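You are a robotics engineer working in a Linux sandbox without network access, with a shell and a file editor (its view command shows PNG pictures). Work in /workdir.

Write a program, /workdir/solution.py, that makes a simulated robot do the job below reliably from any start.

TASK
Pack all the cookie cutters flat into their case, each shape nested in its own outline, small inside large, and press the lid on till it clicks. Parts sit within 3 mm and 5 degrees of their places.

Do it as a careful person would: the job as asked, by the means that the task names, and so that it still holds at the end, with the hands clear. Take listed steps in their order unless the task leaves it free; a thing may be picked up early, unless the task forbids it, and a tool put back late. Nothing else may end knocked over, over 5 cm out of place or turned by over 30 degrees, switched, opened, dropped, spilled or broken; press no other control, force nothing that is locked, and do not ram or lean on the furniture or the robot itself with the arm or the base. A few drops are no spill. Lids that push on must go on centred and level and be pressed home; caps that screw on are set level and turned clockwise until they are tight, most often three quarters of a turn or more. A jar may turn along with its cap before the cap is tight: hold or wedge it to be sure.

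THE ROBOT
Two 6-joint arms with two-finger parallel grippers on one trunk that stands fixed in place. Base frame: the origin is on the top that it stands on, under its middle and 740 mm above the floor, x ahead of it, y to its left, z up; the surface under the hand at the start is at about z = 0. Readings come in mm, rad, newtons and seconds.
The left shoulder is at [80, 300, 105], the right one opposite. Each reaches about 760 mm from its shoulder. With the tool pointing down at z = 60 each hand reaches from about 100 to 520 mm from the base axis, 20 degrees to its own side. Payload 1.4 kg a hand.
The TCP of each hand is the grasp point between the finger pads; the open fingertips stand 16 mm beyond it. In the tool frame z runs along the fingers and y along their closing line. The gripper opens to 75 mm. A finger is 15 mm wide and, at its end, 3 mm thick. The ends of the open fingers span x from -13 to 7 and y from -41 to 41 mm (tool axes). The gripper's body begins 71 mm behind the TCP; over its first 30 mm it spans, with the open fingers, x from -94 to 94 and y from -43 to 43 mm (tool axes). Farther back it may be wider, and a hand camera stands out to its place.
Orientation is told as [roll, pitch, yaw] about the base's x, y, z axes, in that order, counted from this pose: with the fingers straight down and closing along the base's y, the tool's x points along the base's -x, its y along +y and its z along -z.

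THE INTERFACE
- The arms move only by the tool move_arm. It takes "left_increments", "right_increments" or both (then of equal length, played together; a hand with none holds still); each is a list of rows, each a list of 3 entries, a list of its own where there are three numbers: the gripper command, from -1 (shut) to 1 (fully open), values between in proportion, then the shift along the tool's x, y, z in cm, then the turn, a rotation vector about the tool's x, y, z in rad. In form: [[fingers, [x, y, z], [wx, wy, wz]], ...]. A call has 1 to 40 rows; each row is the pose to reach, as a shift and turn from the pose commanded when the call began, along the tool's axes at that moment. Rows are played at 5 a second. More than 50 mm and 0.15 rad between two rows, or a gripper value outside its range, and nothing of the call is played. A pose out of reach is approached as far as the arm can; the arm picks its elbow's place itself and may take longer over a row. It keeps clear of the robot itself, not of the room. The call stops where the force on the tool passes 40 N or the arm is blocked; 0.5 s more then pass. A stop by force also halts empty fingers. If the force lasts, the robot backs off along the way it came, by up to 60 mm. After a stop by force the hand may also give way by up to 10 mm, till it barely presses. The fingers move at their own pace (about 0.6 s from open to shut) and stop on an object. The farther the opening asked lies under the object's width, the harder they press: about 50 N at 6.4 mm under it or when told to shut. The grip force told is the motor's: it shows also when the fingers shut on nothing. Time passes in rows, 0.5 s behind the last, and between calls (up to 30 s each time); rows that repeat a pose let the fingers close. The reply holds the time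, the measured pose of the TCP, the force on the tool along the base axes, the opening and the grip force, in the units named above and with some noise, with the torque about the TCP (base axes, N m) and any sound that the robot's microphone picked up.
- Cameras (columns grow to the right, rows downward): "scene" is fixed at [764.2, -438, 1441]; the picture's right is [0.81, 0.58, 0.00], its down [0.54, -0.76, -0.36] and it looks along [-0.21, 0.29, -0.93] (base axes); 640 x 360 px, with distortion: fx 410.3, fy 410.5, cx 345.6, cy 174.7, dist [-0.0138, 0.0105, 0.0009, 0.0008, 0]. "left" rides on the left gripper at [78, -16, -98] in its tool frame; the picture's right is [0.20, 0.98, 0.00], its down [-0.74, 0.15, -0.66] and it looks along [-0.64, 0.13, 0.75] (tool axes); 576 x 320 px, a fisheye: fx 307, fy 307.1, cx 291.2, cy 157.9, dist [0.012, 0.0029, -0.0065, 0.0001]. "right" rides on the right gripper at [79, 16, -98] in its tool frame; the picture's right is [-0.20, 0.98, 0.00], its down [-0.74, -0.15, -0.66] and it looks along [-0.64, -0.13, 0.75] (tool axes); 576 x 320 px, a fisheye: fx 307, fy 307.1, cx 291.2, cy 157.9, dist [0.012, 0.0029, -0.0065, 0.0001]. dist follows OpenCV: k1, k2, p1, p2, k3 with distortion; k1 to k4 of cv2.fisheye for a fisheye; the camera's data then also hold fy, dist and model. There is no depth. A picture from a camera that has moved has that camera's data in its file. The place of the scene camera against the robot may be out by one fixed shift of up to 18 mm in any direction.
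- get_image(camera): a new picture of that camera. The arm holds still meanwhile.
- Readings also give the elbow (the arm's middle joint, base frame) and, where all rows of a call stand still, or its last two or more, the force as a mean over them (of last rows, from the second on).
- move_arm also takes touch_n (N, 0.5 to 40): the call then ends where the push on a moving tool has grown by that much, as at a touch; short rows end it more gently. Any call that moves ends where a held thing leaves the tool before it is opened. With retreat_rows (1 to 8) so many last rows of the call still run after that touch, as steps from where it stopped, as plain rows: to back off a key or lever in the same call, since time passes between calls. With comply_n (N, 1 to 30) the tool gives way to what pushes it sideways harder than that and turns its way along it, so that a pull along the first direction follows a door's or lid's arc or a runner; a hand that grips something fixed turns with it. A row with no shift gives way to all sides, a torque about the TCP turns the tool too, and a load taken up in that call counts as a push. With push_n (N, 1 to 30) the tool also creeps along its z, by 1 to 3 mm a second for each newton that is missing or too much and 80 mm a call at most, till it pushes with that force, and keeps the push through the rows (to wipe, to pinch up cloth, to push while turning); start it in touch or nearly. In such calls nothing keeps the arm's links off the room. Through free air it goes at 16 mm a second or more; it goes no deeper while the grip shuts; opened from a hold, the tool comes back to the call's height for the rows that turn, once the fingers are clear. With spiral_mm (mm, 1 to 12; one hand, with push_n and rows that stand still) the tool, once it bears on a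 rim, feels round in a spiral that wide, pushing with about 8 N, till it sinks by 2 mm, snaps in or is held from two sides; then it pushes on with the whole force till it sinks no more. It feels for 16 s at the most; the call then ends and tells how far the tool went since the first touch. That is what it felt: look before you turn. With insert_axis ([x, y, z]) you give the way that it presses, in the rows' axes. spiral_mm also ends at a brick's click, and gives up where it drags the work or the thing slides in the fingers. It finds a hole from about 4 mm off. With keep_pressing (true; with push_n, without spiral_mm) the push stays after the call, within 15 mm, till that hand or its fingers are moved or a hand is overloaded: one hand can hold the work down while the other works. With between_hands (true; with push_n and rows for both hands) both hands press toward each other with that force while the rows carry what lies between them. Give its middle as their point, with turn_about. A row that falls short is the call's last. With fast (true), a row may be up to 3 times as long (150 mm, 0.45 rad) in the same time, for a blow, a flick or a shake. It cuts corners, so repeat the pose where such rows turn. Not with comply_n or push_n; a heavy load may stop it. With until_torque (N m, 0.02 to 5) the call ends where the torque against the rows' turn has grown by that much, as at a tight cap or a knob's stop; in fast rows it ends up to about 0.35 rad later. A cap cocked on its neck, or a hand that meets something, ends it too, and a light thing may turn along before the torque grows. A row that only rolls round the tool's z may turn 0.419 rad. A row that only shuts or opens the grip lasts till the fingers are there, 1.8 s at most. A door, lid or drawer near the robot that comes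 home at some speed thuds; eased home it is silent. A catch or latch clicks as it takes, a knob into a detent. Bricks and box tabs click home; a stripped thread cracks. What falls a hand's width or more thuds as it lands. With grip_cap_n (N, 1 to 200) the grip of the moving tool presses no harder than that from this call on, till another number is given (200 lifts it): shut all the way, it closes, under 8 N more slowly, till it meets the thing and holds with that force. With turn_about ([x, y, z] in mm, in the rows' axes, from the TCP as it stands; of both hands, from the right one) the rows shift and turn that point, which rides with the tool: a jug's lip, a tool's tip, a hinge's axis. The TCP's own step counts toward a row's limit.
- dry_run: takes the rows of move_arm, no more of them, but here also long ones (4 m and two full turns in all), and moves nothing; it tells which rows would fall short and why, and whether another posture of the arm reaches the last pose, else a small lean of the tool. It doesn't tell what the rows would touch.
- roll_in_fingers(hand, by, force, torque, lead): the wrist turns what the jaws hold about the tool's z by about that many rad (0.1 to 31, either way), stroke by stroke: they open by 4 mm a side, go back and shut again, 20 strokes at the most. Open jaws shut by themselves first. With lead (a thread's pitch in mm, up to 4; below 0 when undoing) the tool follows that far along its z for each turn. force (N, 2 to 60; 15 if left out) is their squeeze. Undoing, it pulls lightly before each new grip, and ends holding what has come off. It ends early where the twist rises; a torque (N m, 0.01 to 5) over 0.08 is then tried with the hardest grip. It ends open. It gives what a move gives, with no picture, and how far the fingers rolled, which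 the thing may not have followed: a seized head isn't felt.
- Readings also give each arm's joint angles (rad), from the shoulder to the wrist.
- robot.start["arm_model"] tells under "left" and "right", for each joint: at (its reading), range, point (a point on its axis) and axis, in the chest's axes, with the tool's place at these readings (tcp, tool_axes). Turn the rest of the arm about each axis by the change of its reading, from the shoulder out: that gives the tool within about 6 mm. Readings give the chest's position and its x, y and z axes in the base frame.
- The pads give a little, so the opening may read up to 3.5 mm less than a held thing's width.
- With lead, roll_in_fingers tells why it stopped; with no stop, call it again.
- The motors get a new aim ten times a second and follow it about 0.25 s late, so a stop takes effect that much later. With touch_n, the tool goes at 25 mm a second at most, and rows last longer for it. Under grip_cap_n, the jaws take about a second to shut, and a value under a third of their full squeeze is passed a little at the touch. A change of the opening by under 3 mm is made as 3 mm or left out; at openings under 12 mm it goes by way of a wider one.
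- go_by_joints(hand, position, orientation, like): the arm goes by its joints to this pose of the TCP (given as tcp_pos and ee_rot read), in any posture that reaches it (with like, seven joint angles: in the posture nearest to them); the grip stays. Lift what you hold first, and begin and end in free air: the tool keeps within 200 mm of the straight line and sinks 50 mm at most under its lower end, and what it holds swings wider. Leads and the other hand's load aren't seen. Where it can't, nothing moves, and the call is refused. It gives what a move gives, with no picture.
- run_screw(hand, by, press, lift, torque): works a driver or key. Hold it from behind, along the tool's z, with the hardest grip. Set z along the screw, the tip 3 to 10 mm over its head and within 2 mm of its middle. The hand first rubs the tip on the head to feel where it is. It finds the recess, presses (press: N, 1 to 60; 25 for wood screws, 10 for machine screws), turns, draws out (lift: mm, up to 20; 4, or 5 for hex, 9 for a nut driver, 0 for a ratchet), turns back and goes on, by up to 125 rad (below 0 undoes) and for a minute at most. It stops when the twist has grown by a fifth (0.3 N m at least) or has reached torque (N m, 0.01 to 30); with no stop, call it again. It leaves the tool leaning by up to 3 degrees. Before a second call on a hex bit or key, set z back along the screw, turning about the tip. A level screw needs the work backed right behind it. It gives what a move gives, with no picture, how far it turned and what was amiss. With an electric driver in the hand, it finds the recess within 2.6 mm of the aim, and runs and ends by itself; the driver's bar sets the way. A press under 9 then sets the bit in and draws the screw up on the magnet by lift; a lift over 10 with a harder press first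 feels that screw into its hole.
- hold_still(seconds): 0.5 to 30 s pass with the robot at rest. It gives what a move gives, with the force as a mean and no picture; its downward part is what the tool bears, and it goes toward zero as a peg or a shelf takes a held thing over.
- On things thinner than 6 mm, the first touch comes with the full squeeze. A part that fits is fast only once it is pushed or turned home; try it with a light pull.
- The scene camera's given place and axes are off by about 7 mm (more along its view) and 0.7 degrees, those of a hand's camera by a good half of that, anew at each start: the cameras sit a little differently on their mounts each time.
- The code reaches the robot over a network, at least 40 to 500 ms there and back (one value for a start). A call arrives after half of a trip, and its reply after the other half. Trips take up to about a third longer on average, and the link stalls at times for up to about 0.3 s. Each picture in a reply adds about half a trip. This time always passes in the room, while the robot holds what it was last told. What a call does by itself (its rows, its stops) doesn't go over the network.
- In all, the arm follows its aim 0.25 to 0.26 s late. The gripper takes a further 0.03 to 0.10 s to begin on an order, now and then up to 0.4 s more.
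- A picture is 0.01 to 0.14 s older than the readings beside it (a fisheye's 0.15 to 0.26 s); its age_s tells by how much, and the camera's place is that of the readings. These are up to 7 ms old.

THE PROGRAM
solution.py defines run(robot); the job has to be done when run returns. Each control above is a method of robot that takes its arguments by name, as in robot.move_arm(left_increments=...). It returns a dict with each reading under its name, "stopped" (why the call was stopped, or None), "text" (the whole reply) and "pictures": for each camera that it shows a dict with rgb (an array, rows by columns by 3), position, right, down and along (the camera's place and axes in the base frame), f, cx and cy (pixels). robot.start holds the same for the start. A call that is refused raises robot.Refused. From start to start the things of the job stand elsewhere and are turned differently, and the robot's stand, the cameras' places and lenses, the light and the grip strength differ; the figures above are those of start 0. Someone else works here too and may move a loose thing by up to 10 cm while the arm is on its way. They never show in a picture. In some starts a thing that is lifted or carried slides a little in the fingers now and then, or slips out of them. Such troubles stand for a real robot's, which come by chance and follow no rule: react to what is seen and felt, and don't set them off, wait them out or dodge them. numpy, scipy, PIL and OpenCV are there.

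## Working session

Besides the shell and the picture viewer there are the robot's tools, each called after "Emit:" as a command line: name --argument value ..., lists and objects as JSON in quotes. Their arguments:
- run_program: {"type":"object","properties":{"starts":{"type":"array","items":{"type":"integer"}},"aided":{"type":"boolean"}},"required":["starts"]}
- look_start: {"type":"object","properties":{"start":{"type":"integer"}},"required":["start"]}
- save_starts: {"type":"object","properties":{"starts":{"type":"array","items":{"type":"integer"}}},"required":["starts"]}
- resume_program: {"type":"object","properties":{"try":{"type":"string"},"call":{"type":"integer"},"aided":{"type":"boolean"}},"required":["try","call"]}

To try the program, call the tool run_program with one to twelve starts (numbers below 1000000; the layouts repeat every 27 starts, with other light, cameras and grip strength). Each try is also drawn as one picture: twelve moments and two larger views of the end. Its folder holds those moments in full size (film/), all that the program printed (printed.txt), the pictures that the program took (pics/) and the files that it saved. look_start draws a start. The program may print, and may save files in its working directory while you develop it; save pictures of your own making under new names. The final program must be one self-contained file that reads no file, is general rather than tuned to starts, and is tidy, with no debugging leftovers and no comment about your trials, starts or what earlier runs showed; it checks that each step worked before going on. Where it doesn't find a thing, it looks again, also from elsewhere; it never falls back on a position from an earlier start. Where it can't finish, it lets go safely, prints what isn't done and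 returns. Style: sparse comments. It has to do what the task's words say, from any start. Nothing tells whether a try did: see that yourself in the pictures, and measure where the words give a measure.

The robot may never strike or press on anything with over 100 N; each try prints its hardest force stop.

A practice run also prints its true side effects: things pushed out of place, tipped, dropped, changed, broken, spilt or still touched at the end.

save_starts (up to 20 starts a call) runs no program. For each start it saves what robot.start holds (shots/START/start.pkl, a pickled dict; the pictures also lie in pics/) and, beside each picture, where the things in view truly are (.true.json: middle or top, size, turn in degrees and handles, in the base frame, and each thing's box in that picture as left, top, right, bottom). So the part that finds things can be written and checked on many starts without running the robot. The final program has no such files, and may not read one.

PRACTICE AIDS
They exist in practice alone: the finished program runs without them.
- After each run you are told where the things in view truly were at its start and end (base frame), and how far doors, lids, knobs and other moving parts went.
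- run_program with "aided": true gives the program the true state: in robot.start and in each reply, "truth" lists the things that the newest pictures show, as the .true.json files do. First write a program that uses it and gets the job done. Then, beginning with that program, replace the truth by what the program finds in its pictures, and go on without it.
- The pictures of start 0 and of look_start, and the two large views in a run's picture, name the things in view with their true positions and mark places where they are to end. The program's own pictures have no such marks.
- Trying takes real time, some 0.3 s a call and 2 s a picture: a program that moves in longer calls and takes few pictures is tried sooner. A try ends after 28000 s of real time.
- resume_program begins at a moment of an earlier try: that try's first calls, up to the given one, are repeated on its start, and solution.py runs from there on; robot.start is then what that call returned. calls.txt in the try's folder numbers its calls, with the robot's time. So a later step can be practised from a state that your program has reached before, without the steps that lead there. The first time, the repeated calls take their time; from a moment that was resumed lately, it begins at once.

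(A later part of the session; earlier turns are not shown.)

```bash
cd /workdir; wc -l src/*.py dev/*.py; ls runs | tail -30
```

```text
   119 src/10_head.py
     3 src/15_log.py
   137 src/20_parts.py
   195 src/30_view.py
    59 src/40_kin.py
   281 src/50_arm.py
    99 src/60_table.py
   360 src/62_plan.py
   288 src/70_hand.py
   182 src/75_pack.py
   119 src/80_lid.py
    27 dev/bundle.py
    45 dev/cal_case.py
    45 dev/cal_cut.py
    10 dev/calls.py
     5 dev/ed.py
    26 dev/evalset.py
   104 dev/fit0.py
    93 dev/fit1.py
    25 dev/harness.py
    18 dev/lay.py
    74 dev/lib0.py
     4 dev/m1.py
     4 dev/m2.py
    24 dev/m3.py
    32 dev/mkset.py
    10 dev/mont.py
     6 dev/ov.py
    28 dev/p8.py
    27 dev/p9.py
    31 dev/probe_base.py
    35 dev/replay.py
    10 dev/showlog.py
  1842 dev/sol.py
    13 dev/stops.py
    33 dev/t10.py
     8 dev/t11.py
    15 dev/t12.py
    21 dev/t13.py
    12 dev/t14.py
    14 dev/t15.py
    25 dev/t16.py
    19 dev/t17.py
     9 dev/t18.py
     8 dev/t19.py
     8 dev/t2.py
    18 dev/t20.py
    14 dev/t21.py
    26 dev/t3.py
    25 dev/t4.py
    37 dev/t5.py
    15 dev/t6.py
    10 dev/t7.py
    20 dev/t8.py
    31 dev/t9.py
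    14 dev/t_kin.py
    21 dev/t_plan.py
    26 dev/t_top.py
    18 dev/t_vis.py
    36 dev/tv.py
    22 dev/vis0.py
  4885 total
003_start7
004_start0
005_start0
006_start1
006_start24
007_start0
007_start2
008_start0
009_start0
010_start24
011_start12
011_start24
012_start22
012_start24
012_start3
013_start22
013_start24
013_start3
013_start6
014_start0
014_start1
014_start22
014_start24
014_start8
015_start1
015_start14
015_start24
015_start28
015_start41
```

```bash
cd /workdir; cat src/10_head.py src/15_log.py src/20_parts.py src/30_view.py
```

```text
"""Packs nested cookie cutters into their case and presses the lid on.

Lengths are in mm, angles in rad. Poses are 4x4 matrices.
"""
import functools
import itertools

import cv2
import numpy as np
from scipy.spatial.transform import Rotation

PI = np.pi
UP = np.array([0., 0., 1.])


class Trouble(Exception):
    """A step did not work."""


# ---------------------------------------------------------------- geometry

def pose(p=(0, 0, 0), turn=(0, 0, 0)):
    T = np.eye(4)
    T[:3, :3] = cv2.Rodrigues(np.array(turn, float))[0]
    T[:3, 3] = p
    return T


def flat(x, y, yaw=0., z=0.):
    return pose((x, y, z), (0, 0, yaw))


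def inv(T):
    out = np.eye(4)
    out[:3, :3] = T[:3, :3].T
    out[:3, 3] = -T[:3, 3] @ T[:3, :3]
    return out


def apply(T, X):
    return np.asarray(X, float) @ T[:3, :3].T + T[:3, 3]


def turn_of(T):
    return Rotation.from_matrix(T[:3, :3]).as_rotvec()


def twist(T):
    return np.r_[T[:3, 3], turn_of(T)]


def yaw_of(T):
    return np.arctan2(T[1, 0] - T[0, 1], T[0, 0] + T[1, 1])


def tilt_of(T):
    return np.arccos(np.clip(T[2, 2], -1, 1))


def levelled(T, z=0.):
    return flat(T[0, 3], T[1, 3], yaw_of(T), z)


def raised(T, dz):
    return pose((0, 0, dz)) @ T


def gap(A, B):
    """Distance and angle between two poses."""
    d = twist(inv(A) @ B)
    return norm(d[:3]), norm(d[3:])


def blend(A, B, s):
    T = A @ pose(turn=s * turn_of(inv(A) @ B))
    T[:3, 3] = A[:3, 3] + s * (B[:3, 3] - A[:3, 3])
    return T


def wrap(a, period=2 * PI):
    return (a + period / 2) % period - period / 2


def norm(v):
    return np.linalg.norm(v, axis=-1)


def unit(v):
    return v / (norm(v)[..., None] + 1e-12)


def unit_at(angle):
    return np.array([np.cos(angle), np.sin(angle)])


def dot(a, b):
    return (a * b).sum(-1)


def ramp(v, low, high):
    return np.clip((v - low) / (high - low), 0, 1)


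def circle(radius, count=24):
    a = np.arange(count) * 2 * PI / count
    return radius * np.c_[np.cos(a), np.sin(a)]


def square(half):
    return half * np.array([[1., 1], [-1, 1], [-1, -1], [1, -1]])


def grown(P, d):
    """A counter-clockwise polygon with its sides moved outward by d."""
    n = unit(np.roll(P, -1, 0) - P)[:, ::-1] * [1, -1]
    m = np.roll(n, 1, 0)
    return P + d * (n + m) / (1 + dot(n, m))[:, None]


np.set_printoptions(precision=1, suppress=True, linewidth=200)  #D
LINES = []  #D
def log(*a, quiet=False): LINES.append(' '.join(f'{x:.2f}' if isinstance(x, (float, np.floating)) else str(x) for x in a))  #D
# ---------------------------------------------------------------- the parts

WALL, HEIGHT, NEST_STEP = 2., 22., 3.5
CASE_HALF, CASE_FOOT, CASE_FLOOR, CASE_RIDGE, CASE_RIM = 95.8, 3., 8., 13., 34.6
LID_HALF, LID_TOP, KNOB_RADIUS, KNOB_FOOT, KNOB_TOP = 100., 13.5, 16.3, 33., 42.
COLOURS = ('red', 'yellow', 'blue', 'white')
SIZES = ('large', 'medium', 'small', 'tiny')
POCKETS = {'star': (-45., 45.), 'heart': (45., 45.), 'round': (-45., -45.), 'square': (45., -45.)}
SYMMETRY = {'star': 5, 'heart': 1, 'round': 24, 'square': 4}


def large_outline(shape):
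    if shape == 'star':
        return circle(32., 10)[:, ::-1] * [-1, 1] * np.tile([1, .6], 5)[:, None]
    if shape == 'heart':
        a = np.linspace(-PI / 4, 3 * PI / 4, 8)
        lobe = 17.4 * np.c_[np.cos(a), np.sin(a)] + [12.3, 9.75]
        return np.vstack([[0, -27.15], lobe, lobe[-2::-1] * [-1, 1]])
    return circle(30.2) if shape == 'round' else square(25.5)


def outline_of(shape, level):
    return grown(large_outline(shape), -NEST_STEP * level)


def likeness(rgb, colour):
    """How surely pixels are of a colour, from 0 to 1."""
    r, g, b = np.moveaxis(rgb, -1, 0)
    if colour == 'red':
        return ramp((r - g - .7 * np.abs(g - b)) / (r + 15), .2, .36)
    if colour == 'yellow':
        return ramp((np.minimum(g, .95 * r) - b - 2 * np.maximum(g - r, 0)) / (r + 15), .17, .3)
    if colour == 'blue':
        return ramp((b - (r + g) / 2) / (b + 15), .16, .3)
    return ramp((r + b - 1.9 * g) / (g + 15), -.12, 0) * ramp(g, 70, 130)


HUE = {'red': (1, -.6, -.6), 'yellow': (.5, .5, -1.2), 'blue': (-1.2, 0, 1),
       'white': (.5, 0, .5), 'brown': (-.33, -.33, -.33), 'wood': (0, .7, .3)}


class Body:
    """Upright walls, with sample points on the edges that a picture can show.

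    A ring is (outline, wall, foot, top, colour, kind). The top of a 'thin'
    ring shows as one bright band; 'ridge' and 'box' rings show as outlines
    against what lies behind them, a box only on its outside.
    """

    def __init__(self, rings, spacing=2.5):
        rows, walls = [], []

        def along(P):
            e = np.roll(P, -1, 0) - P
            length = norm(e)
            count = np.maximum(1, np.round((length - 1.5) / spacing).astype(int))
            i = np.repeat(np.arange(len(P)), count)
            f = np.concatenate([(np.arange(k) + .5) / k - .5 for k in count])
            t = unit(e)[i]
            p = P[i] + e[i] / 2 + t * (f * np.maximum(length[i] - 1.5, 0))[:, None]
            return p, t, t[:, ::-1] * [1, -1]

        def add(p, z, tangent, face, other, width=0.):
            zero = np.zeros((len(p), 1))
            vectors = [np.c_[v, zero] if v.ndim == 2 else zero + v for v in (tangent, face, other)]
            rows.append(np.c_[p, zero + z, np.hstack(vectors), zero + width, zero + HUE[colour]])

        for outline, wall, foot, top, colour, kind in rings:
            if kind == 'thin':
                p, t, n = along(grown(outline, -wall / 2))
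                add(p, top, t, n, UP, wall)
                self.colour = colour
            for P, side in ((outline, 1), (grown(outline, -wall), -1)):
                walls.append(np.c_[P, np.roll(P, -1, 0) - P, np.tile([foot, top], (len(P), 1))])
                if kind == 'box' and side < 0:
                    continue
                p, t, n = along(P)
                add(p, foot, t, side * n, -UP)
                if kind != 'thin':
                    add(p, top, t, side * n, UP)
                if side > 0:
                    n = unit(np.roll(P, -1, 0) - P)[:, ::-1] * [1, -1]
                    for z in np.arange(foot + 3, top - 3, 3.2):
                        add(P, z, UP, n, np.roll(n, 1, 0))
        rows = np.vstack(rows)
        self.points, self.tangent, self.face, self.other = np.split(rows[:, :12], 4, axis=1)
        self.width, self.hue = rows[:, 12], rows[:, 13:]
        self.start, self.run, self.span = np.split(np.vstack(walls), 3, axis=1)

    def hides(self, eye, X, beyond):
        """Whether a wall cuts the sight lines from eye to X, up to that share of their length."""
        D, w, e = X - eye, self.start - eye[:2], self.run
        det = np.outer(D[:, 0], e[:, 1]) - np.outer(D[:, 1], e[:, 0]) + 1e-9
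        t = (w[:, 0] * e[:, 1] - w[:, 1] * e[:, 0]) / det
        u = (np.outer(D[:, 1], w[:, 0]) - np.outer(D[:, 0], w[:, 1])) / det
        z = eye[2] + t * D[:, 2:]
        return ((u >= 0) & (u <= 1) & (t > 0) & (t < beyond)
                & (z > self.span[:, 0]) & (z < self.span[:, 1])).any(1)

    def visible(self, eye):
        """The samples that show from eye, and the way out of the body across each."""
        V = eye - self.points
        i = np.flatnonzero(((dot(V, self.face) > 0) != (dot(V, self.other) > 0)) | (self.width > 0))
        band, X = self.width[i] > 0, self.points[i]
        out = unit(np.cross(self.tangent[i], V[i]))
        out *= np.sign(dot(out, self.face[i] + self.other[i] * ~band[:, None]))[:, None]
        ok = np.empty(len(i), bool)
        ok[band] = ~self.hides(eye, X[band], .995)
        ok[~band] = ~self.hides(eye, (X + .7 * out)[~band], 2) & ~self.hides(eye, X[~band], .97)
        return i[ok], out[ok]


@functools.lru_cache(None)
def case_body():
    rings = [(grown(large_outline(shape), 5.1) + at, 3.5, CASE_FLOOR, CASE_RIDGE, 'brown', 'ridge')
             for shape, at in POCKETS.items()]
    return Body(rings + [(square(CASE_HALF), 3., CASE_FOOT, CASE_RIM, 'white', 'box')], 3.5)


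class LidBody(Body):
    def hides(self, eye, X, beyond):
        t = (LID_TOP - eye[2]) / (X[:, 2] - eye[2])
        hit = eye + t[:, None] * (X - eye)
        return super().hides(eye, X, beyond) | (t > 0) & (t < min(beyond, .99)) & (np.abs(hit[:, :2]).max(1) < LID_HALF)


@functools.lru_cache(None)
def lid_body():
    return LidBody([(square(LID_HALF), LID_HALF - 1, 0., LID_TOP, 'red', 'box'),
                    (circle(KNOB_RADIUS, 16), KNOB_RADIUS - 1, KNOB_TOP - .5, KNOB_TOP, 'wood', 'box')], 3.5)


@functools.lru_cache(None)
def cutter_body(shape, level):
    return Body([(outline_of(shape, level), WALL, 0., HEIGHT, COLOURS[level], 'thin')], 2.)


# ---------------------------------------------------------------- pictures

BLUR, PALM_ROW = 1.15, 270


class View:
    """A picture with its camera. Poses of things are told in the camera's frame."""

    def __init__(self, picture):
        self.rgb = np.asarray(picture['rgb'], np.float32)
        self.size = np.array(self.rgb.shape[1::-1])
        self.focal = np.array([picture['f'], picture.get('fy', picture['f'])])
        self.centre = np.array([picture['cx'], picture['cy']])
        self.dist = np.r_[picture.get('dist', []), np.zeros(5)]
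        self.fisheye = picture.get('model') == 'fisheye'
        u, _, vt = np.linalg.svd(np.array([picture[k] for k in ('right', 'down', 'along')]).T)
        self.told = pose(picture['position'])
        self.told[:3, :3] = u @ vt
        self.blocked = np.zeros(self.rgb.shape[:2], np.float32)
        self.mount, self.slot = np.eye(4), 0.

    def pixel(self, X):
        k = self.dist
        if self.fisheye:
            r = norm(X[..., :2]) + 1e-9
            a = np.arctan2(r, X[..., 2])
            s = np.minimum(a * a, 2.)
            a = a * (1 + s * (k[0] + s * (k[1] + s * (k[2] + s * k[3]))))
            return X[..., :2] * (a / r)[..., None] * self.focal + self.centre
        x, y = X[..., 0] / X[..., 2], X[..., 1] / X[..., 2]
        s = x * x + y * y
        g = 1 + s * (k[0] + s * (k[1] + s * k[4]))
        return np.stack([x * g + 2 * k[2] * x * y + k[3] * (s + 2 * x * x),
                         y * g + 2 * k[3] * x * y + k[2] * (s + 2 * y * y)], -1) * self.focal + self.centre

    def ray(self, uv):
        m = (np.asarray(uv, float) - self.centre) / self.focal
        for _ in range(6):
            r = norm(m)[..., None] + 1e-9
            X = np.concatenate([m * np.sin(r) / r, np.cos(r)] if self.fisheye else [m, r * 0 + 1], -1)
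            m = m + (uv - self.pixel(X)) / self.focal
        return unit(X)

    def on_plane(self, camera, uv, z):
        d = self.ray(uv) @ camera[:3, :3].T
        return camera[:3, 3] + d * (z - camera[2, 3]) / np.minimum(d[..., 2:], -1e-3)

    def inside(self, uv, margin=0):
        return ((uv > margin) & (uv < self.size - 1 - margin)).all(-1)

    def paint(self, solids, corner=(0, 0), size=None, zoom=1):
        """Mask of convex solids, each given by its corners."""
        mask = np.zeros(np.array(self.size if size is None else size)[::-1] * zoom, np.uint8)
        for uv in ((self.pixel(np.asarray(solids)) - corner + .5) * zoom - .5) * 16:
            cv2.fillConvexPoly(mask, cv2.convexHull(uv.round().astype(np.int32)), 1, cv2.LINE_8, 4)
        return mask

    def samples(self, body, T, others=()):
        """The body's edge samples in open view: numbers, pixels and outward normals."""
        i, out = body.visible(inv(T)[:3, 3])
        X = apply(T, body.points[i])
        uv = self.pixel(X)
        n = unit(self.pixel(X + .1 * body.tangent[i] @ T[:3, :3].T) - uv)[:, ::-1] * [1, -1]
        out = out @ T[:3, :3].T
        n *= np.sign(dot(self.pixel(X + .1 * out) - uv, n))[:, None]
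        ok = self.inside(uv, 4)
        between_fingers = (np.abs(apply(self.mount, X)[:, 1]) < self.slot) & (uv[:, 1] < PALM_ROW)
        ok[ok] = between_fingers[ok] | (self.blocked[tuple(uv[ok, ::-1].round().astype(int).T)] == 0)
        for other, place in others:
            back = inv(place)
            for side in (-1.3, 1.3):
                ok[ok] = ~other.hides(back[:3, 3], apply(back, (X + side * out)[ok]), .99)
        return i[ok], uv[ok], n[ok]

    def edges(self, body, T, reach, others=(), glossy=False):
        """Seeks each sample's edge along its normal, up to reach pixels away."""
        i, uv, n = self.samples(body, T, others)
        if len(i) < 8:
            return i[:0], uv[:0], n[:0], len(i)
        band = body.width[i] > 0
        side = apply(T, body.points[i] + body.face[i] * body.width[i, None] / 2)
        half = np.where(band, np.maximum(np.abs(dot(self.pixel(side) - uv, n)), .9), 0)
        shifts = np.arange(-reach - .5, reach + .51, .5)
        steps = np.arange(-reach - 7, reach + 7.01, .5)
        line = uv[:, None] + steps[:, None] * n[:, None]
        across = (n[:, ::-1] * [1, -1])[:, None]
        profile = sum(cv2.remap(self.rgb, (line + k * across).astype(np.float32), None, cv2.INTER_CUBIC,
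                                borderMode=cv2.BORDER_REPLICATE) for k in (-1, 0, 1)) / 3
        slope = np.gradient(profile, .5, axis=1)
        x = (steps - shifts[:, None]).astype(np.float32)
        outer, inner = (np.exp(-.5 * ((x - h[:, None, None].astype(np.float32)) / BLUR) ** 2) @ slope / 2
                        for h in (half, -half))
        overlap = np.exp(-(np.maximum(half, .9) / BLUR) ** 2)[:, None]
        power = dot(outer, outer)
        both = (power + dot(inner, inner) - 2 * overlap * dot(outer, inner)) / (1 - overlap ** 2)
        power = np.where(band[:, None], both, power)
        gate = ramp(-dot(outer, body.hue[i][:, None]) / np.sqrt(power + 1), 0, .33)
        if band.any():
            middle = profile[band, 13:-13]
            bright = likeness(middle, body.colour) * middle.max(-1)
            gate[band] = (bright / np.maximum(bright.max(1, keepdims=True), 50)) ** 3
            if glossy:
                pale, k = profile[band].min(-1), np.arange(13, len(steps) - 13)
                aside = np.minimum(2 * half[band] + 4, 13).astype(int)[:, None]
                glare = pale[:, k] - np.maximum(*(np.take_along_axis(pale, k + way * aside, 1) for way in (-1, 1)))
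                gate[band] = np.maximum(gate[band], .8 * ramp(glare, 15, 45) * ramp(pale[:, k], 90, 140))
        peak = (power[:, 1:-1] >= power[:, :-2]) & (power[:, 1:-1] > power[:, 2:])
        score = peak * (np.sqrt(power) * gate * np.exp(-.5 * (shifts / reach) ** 2))[:, 1:-1]
        j, k = score.argmax(1) + 1, np.arange(len(i))
        a, b, c = power[k, j - 1], power[k, j], power[k, j + 1]
        shift = shifts[j] + np.clip(.25 * (a - c) / (a - 2 * b + c - 1e-6), -.5, .5)
        ok = score.max(1) > 6
        return i[ok], (uv + shift[:, None] * n)[ok], n[ok], len(i)

    def fit(self, body, T, spread, reaches=(6, 4, 3, 2, 2), others=()):
        """Fits the body's pose to its edges, starting from T, which is good to spread in its own axes."""
        fit = self.fit_edges(body, T, spread, reaches, others, False)
        if fit.share < .85 and body.width.any():
            glossy = self.fit_edges(body, T, spread, reaches, others, True)
            return glossy if glossy.share > fit.share + .04 else fit
        return fit

    def fit_edges(self, body, T, spread, reaches, others, glossy):
        start, prior = T, np.diag(1 / np.array(spread, float) ** 2)
        for reach in reaches:
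            i, uv, n, count = self.edges(body, T, reach, others, glossy)
            if len(i) < 8:
                return Fit(start, 0., 0, prior)
            P = body.points[i]
            for _ in range(3):
                miss = dot(self.pixel(apply(T, P)) - uv, n)
                G = (dot(self.pixel(apply(T, P + .01 * np.eye(3)[:, None])) - uv, n) - miss).T / .01
                J = np.c_[G, np.cross(P, G)]
                weight = 1 / ((reach / 5) ** 2 + miss ** 2) / 2
                H = (J.T * weight) @ J + prior
                d = -np.linalg.solve(H, J.T @ (weight * miss) + prior @ twist(inv(start) @ T))
                T = T @ pose(d[:3], d[3:])
        good = int((np.abs(miss) < .7).sum())
        return Fit(T, good / count, good, H)

    def slide(self, body, T, reach, others=()):
        """T swung about the camera to where the body's outline meets most edges."""
        i, uv, n = self.samples(body, T, others)
        keep = (body.width[i] == 0) | (dot(inv(T)[:3, 3] - body.points[i], body.face[i]) < 0)
        i, uv, n = i[keep], uv[keep], n[keep]
        span = np.arange(-reach, reach + 1, 2.)
        grid = np.stack(np.meshgrid(span, span), -1).reshape(-1, 2)
        score = np.zeros(len(grid))
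        for hue in np.unique(body.hue[i], axis=0):
            k = (body.hue[i] == hue).all(1)
            plane = cv2.GaussianBlur(self.rgb @ -hue.astype(np.float32), (0, 0), 2)
            slope = np.dstack(np.gradient(plane)[::-1]) * (1 - self.blocked[..., None])
            seen = cv2.remap(slope, (uv[k][:, None] + grid).astype(np.float32), None, cv2.INTER_LINEAR)
            score += np.clip(dot(seen, n[k][:, None]), -8, 8).sum(0)
        middle = uv.mean(0) if len(uv) else self.centre
        return pose(turn=np.cross(self.ray(middle), self.ray(middle + grid[score.argmax()]))) @ T

    def guess_cutters(self, camera, level, shapes, near, radius, foot, covers):
        """Shapes and poses whose silhouettes match the level's colour around a point, the best first."""
        scale, half = 1.5, 48
        span = np.arange(-radius // scale - half, radius // scale + half + 1) * scale
        grid = near + np.stack(np.meshgrid(span, span), -1)
        X = apply(inv(camera), np.dstack([grid, grid[..., 0] * 0 + foot + HEIGHT]))
        uv = self.pixel(X).astype(np.float32)
        shown = self.inside(uv) & (cv2.remap(self.blocked, uv, None, cv2.INTER_NEAREST) == 0) & ~covers(grid)
        ink = (likeness(cv2.remap(self.rgb, uv, None, cv2.INTER_LINEAR), COLOURS[level]) * shown).astype(np.float32)
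        balance = np.float32(1.5 * ink - .5 * shown)
        aside = norm(grid - near)[half:-half, half:-half] / radius
        shrink, middle = HEIGHT / (camera[2, 3] - foot), near
        for _ in range(2):
            guesses = []
            for shape in shapes:
                for yaw in np.arange(0, 2 * PI / SYMMETRY[shape] - .01, PI / 12):
                    top = grown(outline_of(shape, level), -1) @ flat(0, 0, yaw)[:2, :2].T
                    rings = [top + s * shrink * (camera[:2, 3] - middle - top) for s in np.linspace(0, 1, 14)]
                    rings = [np.int32((ring / scale + half) * 16) for ring in rings]
                    mask = cv2.polylines(np.zeros((2 * half + 1,) * 2, np.uint8), rings, True, 1, 2, shift=4)
                    halo = np.float32(cv2.dilate(mask, np.ones((11, 11), np.uint8)) - mask)
                    score = (cv2.matchTemplate(balance, np.float32(mask), cv2.TM_CCORR)
                             - cv2.matchTemplate(ink, halo, cv2.TM_CCORR)) / mask.sum() - .15 * aside
                    at = grid[half:-half, half:-half].reshape(-1, 2)[score.argmax()]
                    guesses.append((score.max(), shape, flat(*at, yaw, foot)))
            guesses.sort(key=lambda guess: -guess[0])
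            middle = guesses[0][2][:2, 3]
        return [guess[1:] for guess in guesses if guess[0] > max(.1, guesses[0][0] - .25)]


class Fit:
    def __init__(self, place, share, count, information):
        self.place, self.share, self.count, self.information = place, share, count, information

    def good(self, share=.55, count=30):
        return self.share >= share and self.count >= count
```

```bash
cd /workdir; cat src/40_kin.py src/50_arm.py src/60_table.py
```

```text
# ---------------------------------------------------------------- the arms

SHOULDER, UPPER_ARM, FOREARM, FOREARM_BEND, WRIST = 20., 264., 252.2, .2402, 73.9
TCP = np.array([44.1, 0., 166.3])
DOWN = pose(turn=(0, PI, 0))


class Chain:
    """Kinematics of an arm, with the joints of both arms counted like those of the right one."""

    def __init__(self, start, side):
        model = start['arm_model'][side]
        self.base = np.array(start['chest position']) + np.r_[model['point'][0][:2], model['point'][1][2]]
        limits = np.array(model['range'])[[0, 1, 3, 4, 5, 6]] - np.array([0, 0, 0, 0, PI / 2, 0])[:, None]
        if side == 'left':
            limits[0] = -limits[0, ::-1]
        self.low, self.high = limits.T

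    def joints(self, q):
        """Places of the elbow, the wrist's first joint and its middle."""
        a = np.array([q[1], q[1] + q[2] - FOREARM_BEND, q[1] + q[2] + q[3]])
        links = np.array([UPPER_ARM, FOREARM, WRIST])
        r = SHOULDER + np.cumsum(links * np.sin(a))
        return self.base + np.c_[r * np.cos(q[0]), r * np.sin(q[0]), np.cumsum(links * np.cos(a))]

    def forward(self, q):
        T = (pose(self.joints(q)[2], (0, 0, q[0])) @ pose(turn=(0, q[1] + q[2] + q[3], 0))
             @ pose(turn=(q[4], 0, 0)) @ pose(turn=(0, 0, q[5])))
        T[:3, 3] += T[:3, :3] @ TCP
        return T

    def inverse(self, T):
        """Joint angles for a pose; the elbow stays just short of straight where it is too far."""
        w = apply(T, -TCP) - self.base
        swing = np.arctan2(w[1], w[0])
        M = flat(0, 0, -swing)[:3, :3] @ T[:3, :3]
        pitch = np.arctan2(M[0, 2], M[2, 2]) % (2 * PI)
        r, z = np.hypot(*w[:2]) - SHOULDER - WRIST * np.sin(pitch), w[2] - WRIST * np.cos(pitch)
        bend = np.arccos(np.clip((r * r + z * z - UPPER_ARM ** 2 - FOREARM ** 2) / (2 * UPPER_ARM * FOREARM), -1, 1))
        lift = np.arctan2(r, z) - np.arctan2(FOREARM * np.sin(bend), UPPER_ARM + FOREARM * np.cos(bend))
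        return np.array([swing, lift, bend + FOREARM_BEND, pitch - lift - bend - FOREARM_BEND,
                         -np.arcsin(np.clip(M[1, 2], -1, 1)), np.arctan2(M[1, 0], M[1, 1])])

    def jacobian(self, q):
        """Shift and turn of the tool, in its own axes, for each joint."""
        back = inv(self.forward(q))
        return np.array([twist(back @ self.forward(q + 1e-5 * e)) for e in np.eye(6)]).T / 1e-5

    def margin(self, q):
        """How far the joints stay from their ends and the elbow from straight."""
        return min((q - self.low).min(), (self.high - q).min(), (q[2] - FOREARM_BEND - .12) / 2)


def read_pose(reply, side):
    T = pose(reply[side + '_tcp_pos'])
    T[:3, :3] = Rotation.from_euler('xyz', reply[side + '_ee_rot']).as_matrix() @ DOWN[:3, :3]
    return T


class Joints:
    """Drives an arm by its joint angles, allowing for the friction and the play of its gears."""

    PLAY = np.array([2.6, 0, 0, 0, 0, 0]) / 1000
    GAIN = np.array([.6, .8, 1.1, .45, .4, .6])
    SCATTER = np.array([2.5, 3., 2.8, 1.2, 1.5, 2.5]) / 1000
    STIFFNESS = np.array([80, 80, 80, 12, 10, 10]) * 1000

    def __init__(self, robot, side):
        self.robot, self.side, self.chain = robot, side, Chain(robot.start, side)
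        self.drag = np.array([[4, 14, 9, 9, 8, 8], [4, 19, 19, 9, 8, 8]]) / 1000
        self.stick = np.array([[5, 25, 12, 10, 13, 15], [5, 31, 22, 11, 13, 15]]) / 1000
        self.opening, self.q = 75., np.zeros(6)
        self.read(robot.start)
        self.aim, self.sure = self.motor, False

    def read(self, reply):
        q = np.array(reply[self.side + '_joint angles'])[[0, 1, 3, 4, 5, 6]] - [0, 0, 0, 0, PI / 2, 0]
        if self.side == 'left':
            q *= [-1, 1, 1, 1, -1, -1]
        weight = np.array([10, 10, 10, 1500, 1500, 1500])
        J = self.chain.jacobian(q) * weight[:, None]
        miss = twist(inv(self.chain.forward(q)) @ read_pose(reply, self.side)) * weight
        self.motor = q + np.linalg.solve(J.T @ J + 2000 ** 2 * np.eye(6), J.T @ miss)
        self.q = np.clip(self.q, self.motor - self.PLAY, self.motor + self.PLAY)
        self.width = reply[self.side + '_finger_gap']
        self.reply = reply

    def balls(self, q):
        """Centres and radii of balls that enclose the arm."""
        hand = apply(self.chain.forward(q), [[-35, 0, -95], [0, 0, 0], [80, 0, -105]])
        line = np.vstack([self.chain.base * [1, 1, 0], self.chain.base, self.chain.joints(q), hand])
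        line = np.c_[line, (35, 40, 42, 40, 45, 60, 40, 30)]
        return (line[:-1] + np.linspace(0, 1, 7)[:, None, None] * np.diff(line, axis=0)).reshape(-1, 4)

    def anchor(self):
        """Makes the commanded pose known again, by an absolute order to stay in place."""
        q = np.clip(self.motor, self.chain.low + .03, self.chain.high - .03)
        q[2] = max(q[2], FOREARM_BEND + .15)
        T = self.chain.forward(q)
        angles = Rotation.from_matrix((T @ DOWN)[:3, :3]).as_euler('xyz')
        try:
            self.read(self.robot.go_by_joints(hand=self.side, position=T[:3, 3].tolist(), orientation=angles.tolist()))
            self.aim, self.sure = q, True
        except self.robot.Refused as e:
            log('anchor refused', e)  #D
            pass

    def rows(self, path):
        back, rows, turn = inv(self.chain.forward(self.aim)), [], np.zeros(3)
        for q in path:
            d = twist(back @ self.chain.forward(q))
            turn = min(d[3:], d[3:] - 2 * PI * unit(d[3:]), key=lambda w: norm(w - turn))
            rows.append([self.opening / 37.5 - 1, (d[:3] / 10).tolist(), turn.tolist()])
        return {self.side + '_increments': rows}

    def objection(self, path):
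        """What the robot has against a path: None, or 'way', or 'end' if its last pose is at fault."""
        text = self.robot.dry_run(**self.rows(path[::-(len(path) // 38 + 1)][::-1]))['text']
        log('dry', text[:200], quiet=True) if 'short' in text else 0  #D
        return None if 'short' not in text else 'end' if 'no clear posture' in text else 'way'

    def play(self, path, **options):
        """Plays joint angles as rows and tells whether they ran to their end."""
        for k in range(0, len(path), 24):
            part = np.clip(path[k:k + 24], self.chain.low + .002, self.chain.high - .002)
            self.read(self.robot.move_arm(**self.rows(part), **options))
            self.aim = part[-1]
            if self.reply['stopped'] or 'out of reach' in self.reply['text'] or 'short' in self.reply['text']:
                log('STOP', self.reply['text'].split('_elbow')[-1].replace('\n', ' ')[:400])  #D
                self.aim, self.sure = self.motor, False
                return False
        return True

    def grip(self, opening, **options):
        self.opening = min(opening, 75.)
        self.play([self.aim], **options)

    def spaced(self, path, step, careful=True):
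        """The path after its first point, cut into rows of at most step mm."""
        fine = [a + (b - a) * k / 4 for a, b in zip(path, path[1:]) for k in range(4)] + path[-1:]
        poses = [self.chain.forward(q) for q in fine]
        sizes = [max(np.multiply(gap(A, B), (1, 330))) for A, B in zip(poses, poses[1:])]
        # Quick moves of a stretched arm read as a large force.
        sizes = np.maximum(sizes, [np.abs(b - a)[1:3].max() * 300 / max(a[2] - FOREARM_BEND, .15) * careful
                                   for a, b in zip(fine, fine[1:])])
        length = np.r_[0, np.cumsum(sizes) + 1e-6 * np.arange(1, len(fine))]
        marks = np.linspace(0, length[-1], int(length[-1] / step) + 2)[1:]
        return list(np.array([np.interp(marks, length, column) for column in np.array(fine).T]).T)

    def follow(self, path, step=38., free=True, **options):
        """Runs through joint angles, leading each joint by its friction, which it learns in free air."""
        link, way, legs, joint = self.q, np.zeros(6), [[self.aim]], np.arange(6)
        for q in path:
            change = q - link
            if (change * way < -.002)[1:3].any():  # a heavy joint has to arrive before it turns back
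                legs.append(legs[-1][-1:])
            way = np.where(np.abs(change) > .002, np.sign(change), way)
            link = np.where(np.abs(change) > .002, q, link)
            legs[-1].append(q + way * (self.drag[(way < 0).astype(int), joint] + self.PLAY))
        self.q = self.q - 10 * way
        done = self.play([q for leg in legs for q in self.spaced(leg, step) + leg[-1:] * 2], **options)
        log('follow', (self.q - path[-1]) * 1000, way.astype(int), quiet=True)  #D
        if done and free:
            short = (path[-1] - self.q) * way * (np.abs(change) > .008)
            self.drag[(way < 0).astype(int), joint] += np.clip(.3 * short, -.003, .003)
        return done

    def pressed(self, q, force):
        """The order that makes the tool bear down with that force where it rests at q."""
        return q - force * self.chain.jacobian(q)[:3].T @ self.chain.forward(q)[2, :3] / self.STIFFNESS

    def nudge(self, change):
        """Shifts joints by small angles with one pulse just past their static friction."""
        before, sign, way, joint = self.motor, np.sign(change), (change < 0).astype(int), np.arange(6)
        turn = np.where(change != 0, self.q + change + sign * self.PLAY - before, 0)
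        push = sign * self.stick[way, joint] + turn / self.GAIN
        done = self.play(self.spaced([self.aim, before + push], 46., False) + [before + turn] * 2)
        short = (before + turn - self.motor) * sign
        log('nudge', turn * 1000, (self.motor - before) * 1000, self.stick[way, joint] * abs(sign) * 1000, quiet=True)  #D
        self.stick[way, joint] = np.clip(self.stick[way, joint] + np.clip(.6 * short / self.GAIN, -.006, .005), 0, .06)
        return done

    def best_nudge(self, J, miss):
        """The joint shifts that best undo a weighted miss, given that each shift scatters."""
        best, least, size = np.zeros(6), dot(miss, miss), dot(J.T, J.T)
        for used in itertools.product((False, True), repeat=6):
            used = np.array(used)
            if used.any():
                A, change = J[:, used], np.zeros(6)
                change[used] = np.linalg.solve(A.T @ A + np.diag(.012 * size[used] + 1), A.T @ miss)
                cost = norm(J @ change - miss) ** 2 + dot(size, used * self.SCATTER ** 2 + .012 * change ** 2)
                if cost < least:
                    best, least = change, cost
        return best


FINGER = np.array([[16, -7.1, 5.5, 2.1], [-15.2, -30, 8, 6.2], [-49.8, -47, 8.3, 20.5], [-63.7, -64, 9.7, 24]])


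def finger_solids(side, width):
    """A finger as three wedges, in the tool's frame."""
    cuts = np.array([[[x, side * (width / 2 + .8 + y), z] for x in (back, front) for y in (0, thick)]
                     for z, back, front, thick in FINGER])
    return np.concatenate([cuts[:-1], cuts[1:]], axis=1)


class Arm(Joints):
    """An arm that learns from its camera how its true pose differs from the readings.

    The state of the Kalman filter: joint offsets (6), sag under load (3), the
    camera's seat (6), and x, y, yaw of the case (3) and of one other thing (3).
    """

    SLOT = {'case': slice(15, 18), 'thing': slice(18, 21)}

    def __init__(self, robot, side):
        super().__init__(robot, side)
        self.state = np.r_[np.zeros(6), .018, -.03, .03, np.zeros(12)]
        self.cover = np.diag(np.r_[.02, [.04] * 5, .012, .025, .03, [4.] * 3, [.007] * 3, [1e3] * 6] ** 2)
        self.seat, self.seated = pose((79, 16 if side == 'right' else -16, -98)), False
        self.last_look = self.q

    def offsets(self, q, state):
        elbow, wrist, hand = norm((self.chain.joints(q) - self.chain.base)[:, :2]) * np.r_[np.sign(q[1] + .08), 1, 1]
        hand += 55 * np.sin(q[1] + q[2] + q[3])
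        load = [(hand + .8 * wrist + 1.2 * elbow) / 1000 - .6, (hand + .8 * wrist - 1.8 * elbow) / 1000 - .35,
                (hand - wrist) / 1000]
        return state[:6] + np.r_[0, state[6:9] * load, 0, 0]

    def tool(self, q=None, state=None):
        q, state = self.q if q is None else q, self.state if state is None else state
        return self.chain.forward(q + self.offsets(q, state))

    def mount(self, state=None):
        state = self.state if state is None else state
        return pose(state[9:12], state[12:15]) @ self.seat

    def camera(self):
        return self.tool() @ self.mount()

    def angles(self, T):
        """The readings at which the tool truly has pose T."""
        q = self.chain.inverse(T)
        return q - self.offsets(q - self.state[:6], self.state)

    def loosen(self):
        """Allows for a change of the joints' offsets, as under a new load."""
        self.cover[:6, :6] += np.diag([.002, .008, .008, .012, .008, .008]) ** 2

    def look(self):
        """A picture of the hand's camera, with the gripper marked as blocking it."""
        view = View(self.robot.get_image(camera=self.side)['pictures'][self.side])
        if not self.seated:
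            self.seat, self.seated = inv(read_pose(self.reply, self.side)) @ view.told, True
        solids = np.vstack([finger_solids(side, self.width) for side in (-1, 1)])
        mask = view.paint(apply(inv(self.mount()), solids))
        mask[PALM_ROW + 3:, 100:480] = 1
        view.blocked = cv2.dilate(mask, np.ones((7, 7), np.uint8)).astype(np.float32)
        view.mount, view.slot = self.mount(), (self.width / 2 + 2) * (self.width > 28)
        moved = np.abs(self.q - self.last_look).sum()
        self.cover[:6, :6] += np.eye(6) * .002 ** 2 * moved
        self.last_look = self.q
        return view

    def correct(self, predict, noise, gate):
        """One iterated Kalman step; predict gives the miss for a state."""
        state = self.state
        for _ in range(3):
            miss = predict(state)
            J = np.array([predict(state + 1e-5 * e) - miss for e in np.eye(len(state))]).T / 1e-5
            S = J @ self.cover @ J.T + noise(J)
            miss = miss + J @ (self.state - state)
            K = np.linalg.solve(S, J @ self.cover).T
            state = self.state - K @ miss
        if miss @ np.linalg.solve(S, miss) > gate ** 2:
            return False
        self.state, self.cover = state, self.cover - K @ S @ K.T
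        return True

    def find_fingertips(self, view):
        """Learns the camera's seat from where the fingertips show."""
        tips, seen = [], []
        for side in (-1, 1):
            solids = finger_solids(side, self.width)
            tips.append(solids[0, :4].mean(0))
            tip = view.pixel(apply(inv(self.mount()), tips[-1]))
            u, v = (tip - [20, 16]).astype(int)
            shape = view.paint(apply(inv(self.mount()), solids), (u, v), (40, 44), 8).astype(np.float32)
            shape = cv2.GaussianBlur(cv2.resize(shape, (40, 44), interpolation=cv2.INTER_AREA), (0, 0), .8)
            window = view.rgb[v - 22:v + 66, u - 22:u + 62].max(2)
            score = cv2.matchTemplate(-np.minimum(window, np.percentile(window, 45)), shape, cv2.TM_CCOEFF_NORMED)
            _, best, _, at = cv2.minMaxLoc(cv2.resize(score, None, fx=10, fy=10, interpolation=cv2.INTER_CUBIC))
            if best < .95:
                return False
            seen.append(tip + (np.array(at) + .5) / 10 - 22.5)
        return self.correct(lambda state: (view.pixel(apply(inv(self.mount(state)), tips)) - seen).ravel(),
                            lambda J: np.eye(4) * .6 ** 2, 5)

    def place_of(self, slot, state=None):
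        return flat(*(self.state if state is None else state)[self.SLOT[slot]])

    def learn(self, slot, fit, fresh=False):
        """Takes in the sight of a thing that stands flat on the table, and tells where it is."""
        def miss(state):
            return twist(inv(fit.place) @ inv(self.tool(self.q, state) @ self.mount(state)) @ self.place_of(slot, state))

        def noise(J):
            play = J[:, :6] * np.array([3, 1, 1, 1.5, 2, 2]) / 1000
            floor = np.array([.3, .3, .6, .006, .006, .004]) ** 2
            return 3 * np.linalg.inv(fit.information) + np.diag(floor) + play @ play.T

        if fresh or not self.correct(miss, noise, 6):
            T, part = self.camera() @ fit.place, self.SLOT[slot]
            self.state[part] = T[0, 3], T[1, 3], yaw_of(T)
            self.cover[part] = self.cover[:, part] = 0
            self.cover[part, part] = np.diag([100., 100., .3]) ** 2
            self.correct(miss, noise, 6)
        return self.place_of(slot)

    def miss(self, point, goal, q=None):
        """How a frame that rides on the tool lies off a goal, along and about the goal's axes."""
        return twist(inv(goal) @ self.tool(q) @ point)

    def edge_toward(self, point, goal, tolerance, stride=7.):
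        """One nudge toward the goal, by at most stride along its z. False if there is nothing to gain."""
        now = self.miss(point, goal)
        J = np.array([self.miss(point, goal, self.q + 1e-5 * e) - now for e in np.eye(6)]).T / 1e-5
        now[2] = np.clip(now[2], -stride, stride)
        change = self.best_nudge(J / np.c_[tolerance], -now / tolerance)
        if change.any() and not self.nudge(change * min(1, .04 / np.abs(change).max())):
            raise Trouble('the arm was stopped')
        return change.any()

    def trim(self, point, goal, tolerance, tries=4):
        """Nudges on till the readings have the frame within the tolerance of the goal."""
        for _ in range(tries):
            if norm(self.miss(point, goal) / tolerance) < 1 or not self.edge_toward(point, goal, tolerance):
                break


# ---------------------------------------------------------------- the scene picture

CELL = 3.
GRID = np.stack(np.meshgrid(np.arange(-420, 1020, CELL), np.arange(-900, 900, CELL), indexing='ij'), -1)


def disc(size):
    return cv2.getStructuringElement(cv2.MORPH_ELLIPSE, (int(size / CELL) | 1,) * 2)


def morph(mask, operation, size):
    return cv2.morphologyEx(mask.astype(np.uint8), operation, disc(size)) > 0


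def ring_mean(image, inner, outer):
    span = np.arange(-(outer // CELL), outer // CELL + 1) * CELL
    radius = np.hypot(span, span[:, None])
    kernel = ((radius >= inner) & (radius <= outer)).astype(np.float32)
    return cv2.filter2D(image.astype(np.float32), -1, kernel / kernel.sum())


def blobs(mask):
    count, labels = cv2.connectedComponents(mask.astype(np.uint8))
    return [labels == k for k in range(1, count)]


def cell(xy):
    return tuple(np.moveaxis(np.clip((xy - GRID[0, 0]) / CELL + .5, 0, np.array(GRID.shape[:2]) - 1).astype(int), -1, 0))


class TopView:
    """The scene picture seen from straight above, sorted by colour against the table's own."""

    def __init__(self, view, balls):
        X = apply(inv(view.told), np.dstack([GRID, GRID[..., 0] * 0 + HEIGHT / 2]))
        uv = view.pixel(X)
        shown = view.inside(uv) & (X[..., 2] > 0)
        logs = np.log(cv2.remap(view.rgb, uv.astype(np.float32), None, cv2.INTER_LINEAR) + 10)
        tones = np.dstack([logs[..., 0] - logs[..., 1], logs[..., 1], logs[..., 2] - logs[..., 1]])
        front = shown & (np.abs(GRID - [330, 0]) < [270, 420]).all(-1)
        front &= tones @ [2, 0, 1] < np.percentile(tones[front] @ [2, 0, 1], 55)
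        tones -= np.median(tones[front], axis=0)
        plain = shown & (np.abs(tones[..., 0]) < .11) & (np.abs(tones[..., 2]) < .15)
        main = morph(morph(plain & (tones[..., 0] < .085), cv2.MORPH_OPEN, 30), cv2.MORPH_CLOSE, 110)
        hull = cv2.convexHull(cv2.findNonZero(np.uint8(max(blobs(main), key=np.sum))))
        self.top = cv2.fillConvexPoly(np.zeros(main.shape, np.uint8), hull, 1) > 0
        weight = (plain & self.top).astype(np.float32)[..., None] + 1e-4
        tones -= cv2.blur(tones * weight, (51, 51)) / cv2.blur(weight, (51, 51))[..., None]
        red, light, blue = np.moveaxis(tones * shown[..., None], -1, 0)
        self.bare = shown & self.top & (np.abs(red) < .08) & (np.abs(blue) < .1) & (np.abs(light + .1) < .3)
        self.light = light
        outside = cv2.distanceTransform(np.uint8(~self.top), cv2.DIST_L2, 3) * CELL
        self.overhang = outside * np.where(shown, 1, .3)
        self.inks = {'red': ramp(red, .15, .35) * ramp(blue, -.12, 0) * ramp(red - blue, .05, .15),
                     'yellow': ramp(-blue, .08, .25) * ramp(red, .03, .12),
                     'blue': ramp(blue, .12, .3) * ramp(-red, -.15, -.05),
                     'white': ramp(light + red, .08, .25) * ramp(red, .02, .07) * ramp(blue, -.1, -.02)}
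        self.hidden = np.zeros(main.shape, np.uint8)
        eye = view.told[:3, 3]
        for x, y, z, radius in balls:
            scale = eye[2] / (eye[2] - z)
            at = (eye[:2] + ([x, y] - eye[:2]) * scale - GRID[0, 0]) / CELL
            cv2.circle(self.hidden, (int(at[1]), int(at[0])), int((radius * scale + 10) / CELL), 1, -1)
        self.hidden = (self.hidden > 0) | ~shown
        self.lid = self.find_square(ramp(red, .3, .5), LID_HALF)
        self.case = self.find_square(ramp(light + 2 * red, .12, .3) * ramp(-red, -.55, -.4), CASE_HALF)

    def find_square(self, ink, half):
        """The pose of the square of that size that the ink fills best, and how well it does."""
        ink = np.where(self.hidden, .3, ink * self.top).astype(np.float32)
        span = np.arange(-54, 55) * CELL
        local, best = np.stack(np.meshgrid(span, span, indexing='ij'), -1), (None, 0.)
        for yaw in np.arange(0, PI / 2, PI / 48):
            size = np.abs(local @ flat(0, 0, yaw)[:2, :2]).max(-1) - half
            inside, outside = size < 0, (size >= 0) & (size < 18)
            score = cv2.filter2D(ink, -1, np.float32(inside / inside.sum() - .6 * outside / outside.sum()))
            if score.max() > best[1]:
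                best = flat(*GRID.reshape(-1, 2)[score.argmax()], yaw), score.max()
        return best

    def cutters(self, covered):
        """Level and place of each coloured ring outside the covered area."""
        free = morph(self.top, cv2.MORPH_ERODE, 50) & ~covered & ~self.hidden
        around, found = ring_mean(self.bare, 40, 52), []
        for level, colour in enumerate(COLOURS):
            ink = self.inks[colour] * ~covered
            score = ring_mean(ink, 0, 36 - 4 * level) - ring_mean(ink, 42 - 4 * level, 54 - 4 * level)
            score = cv2.GaussianBlur(score, (0, 0), 2)
            ok = free & (score > .13) & (score == cv2.dilate(score, disc(80))) & (around > .3)
            if colour == 'white':
                ok &= (around > .6) & (ring_mean(self.light, 14, 21) > ring_mean(self.light, 0, 8) + .1)
            found += [(level, xy) for xy in GRID[ok] if all(norm(xy - other) > 40 for _, other in found)]
        return found


def footprint(place, half):
    return np.abs((GRID - place[:2, 3]) @ place[:2, :2]).max(-1) < half
```

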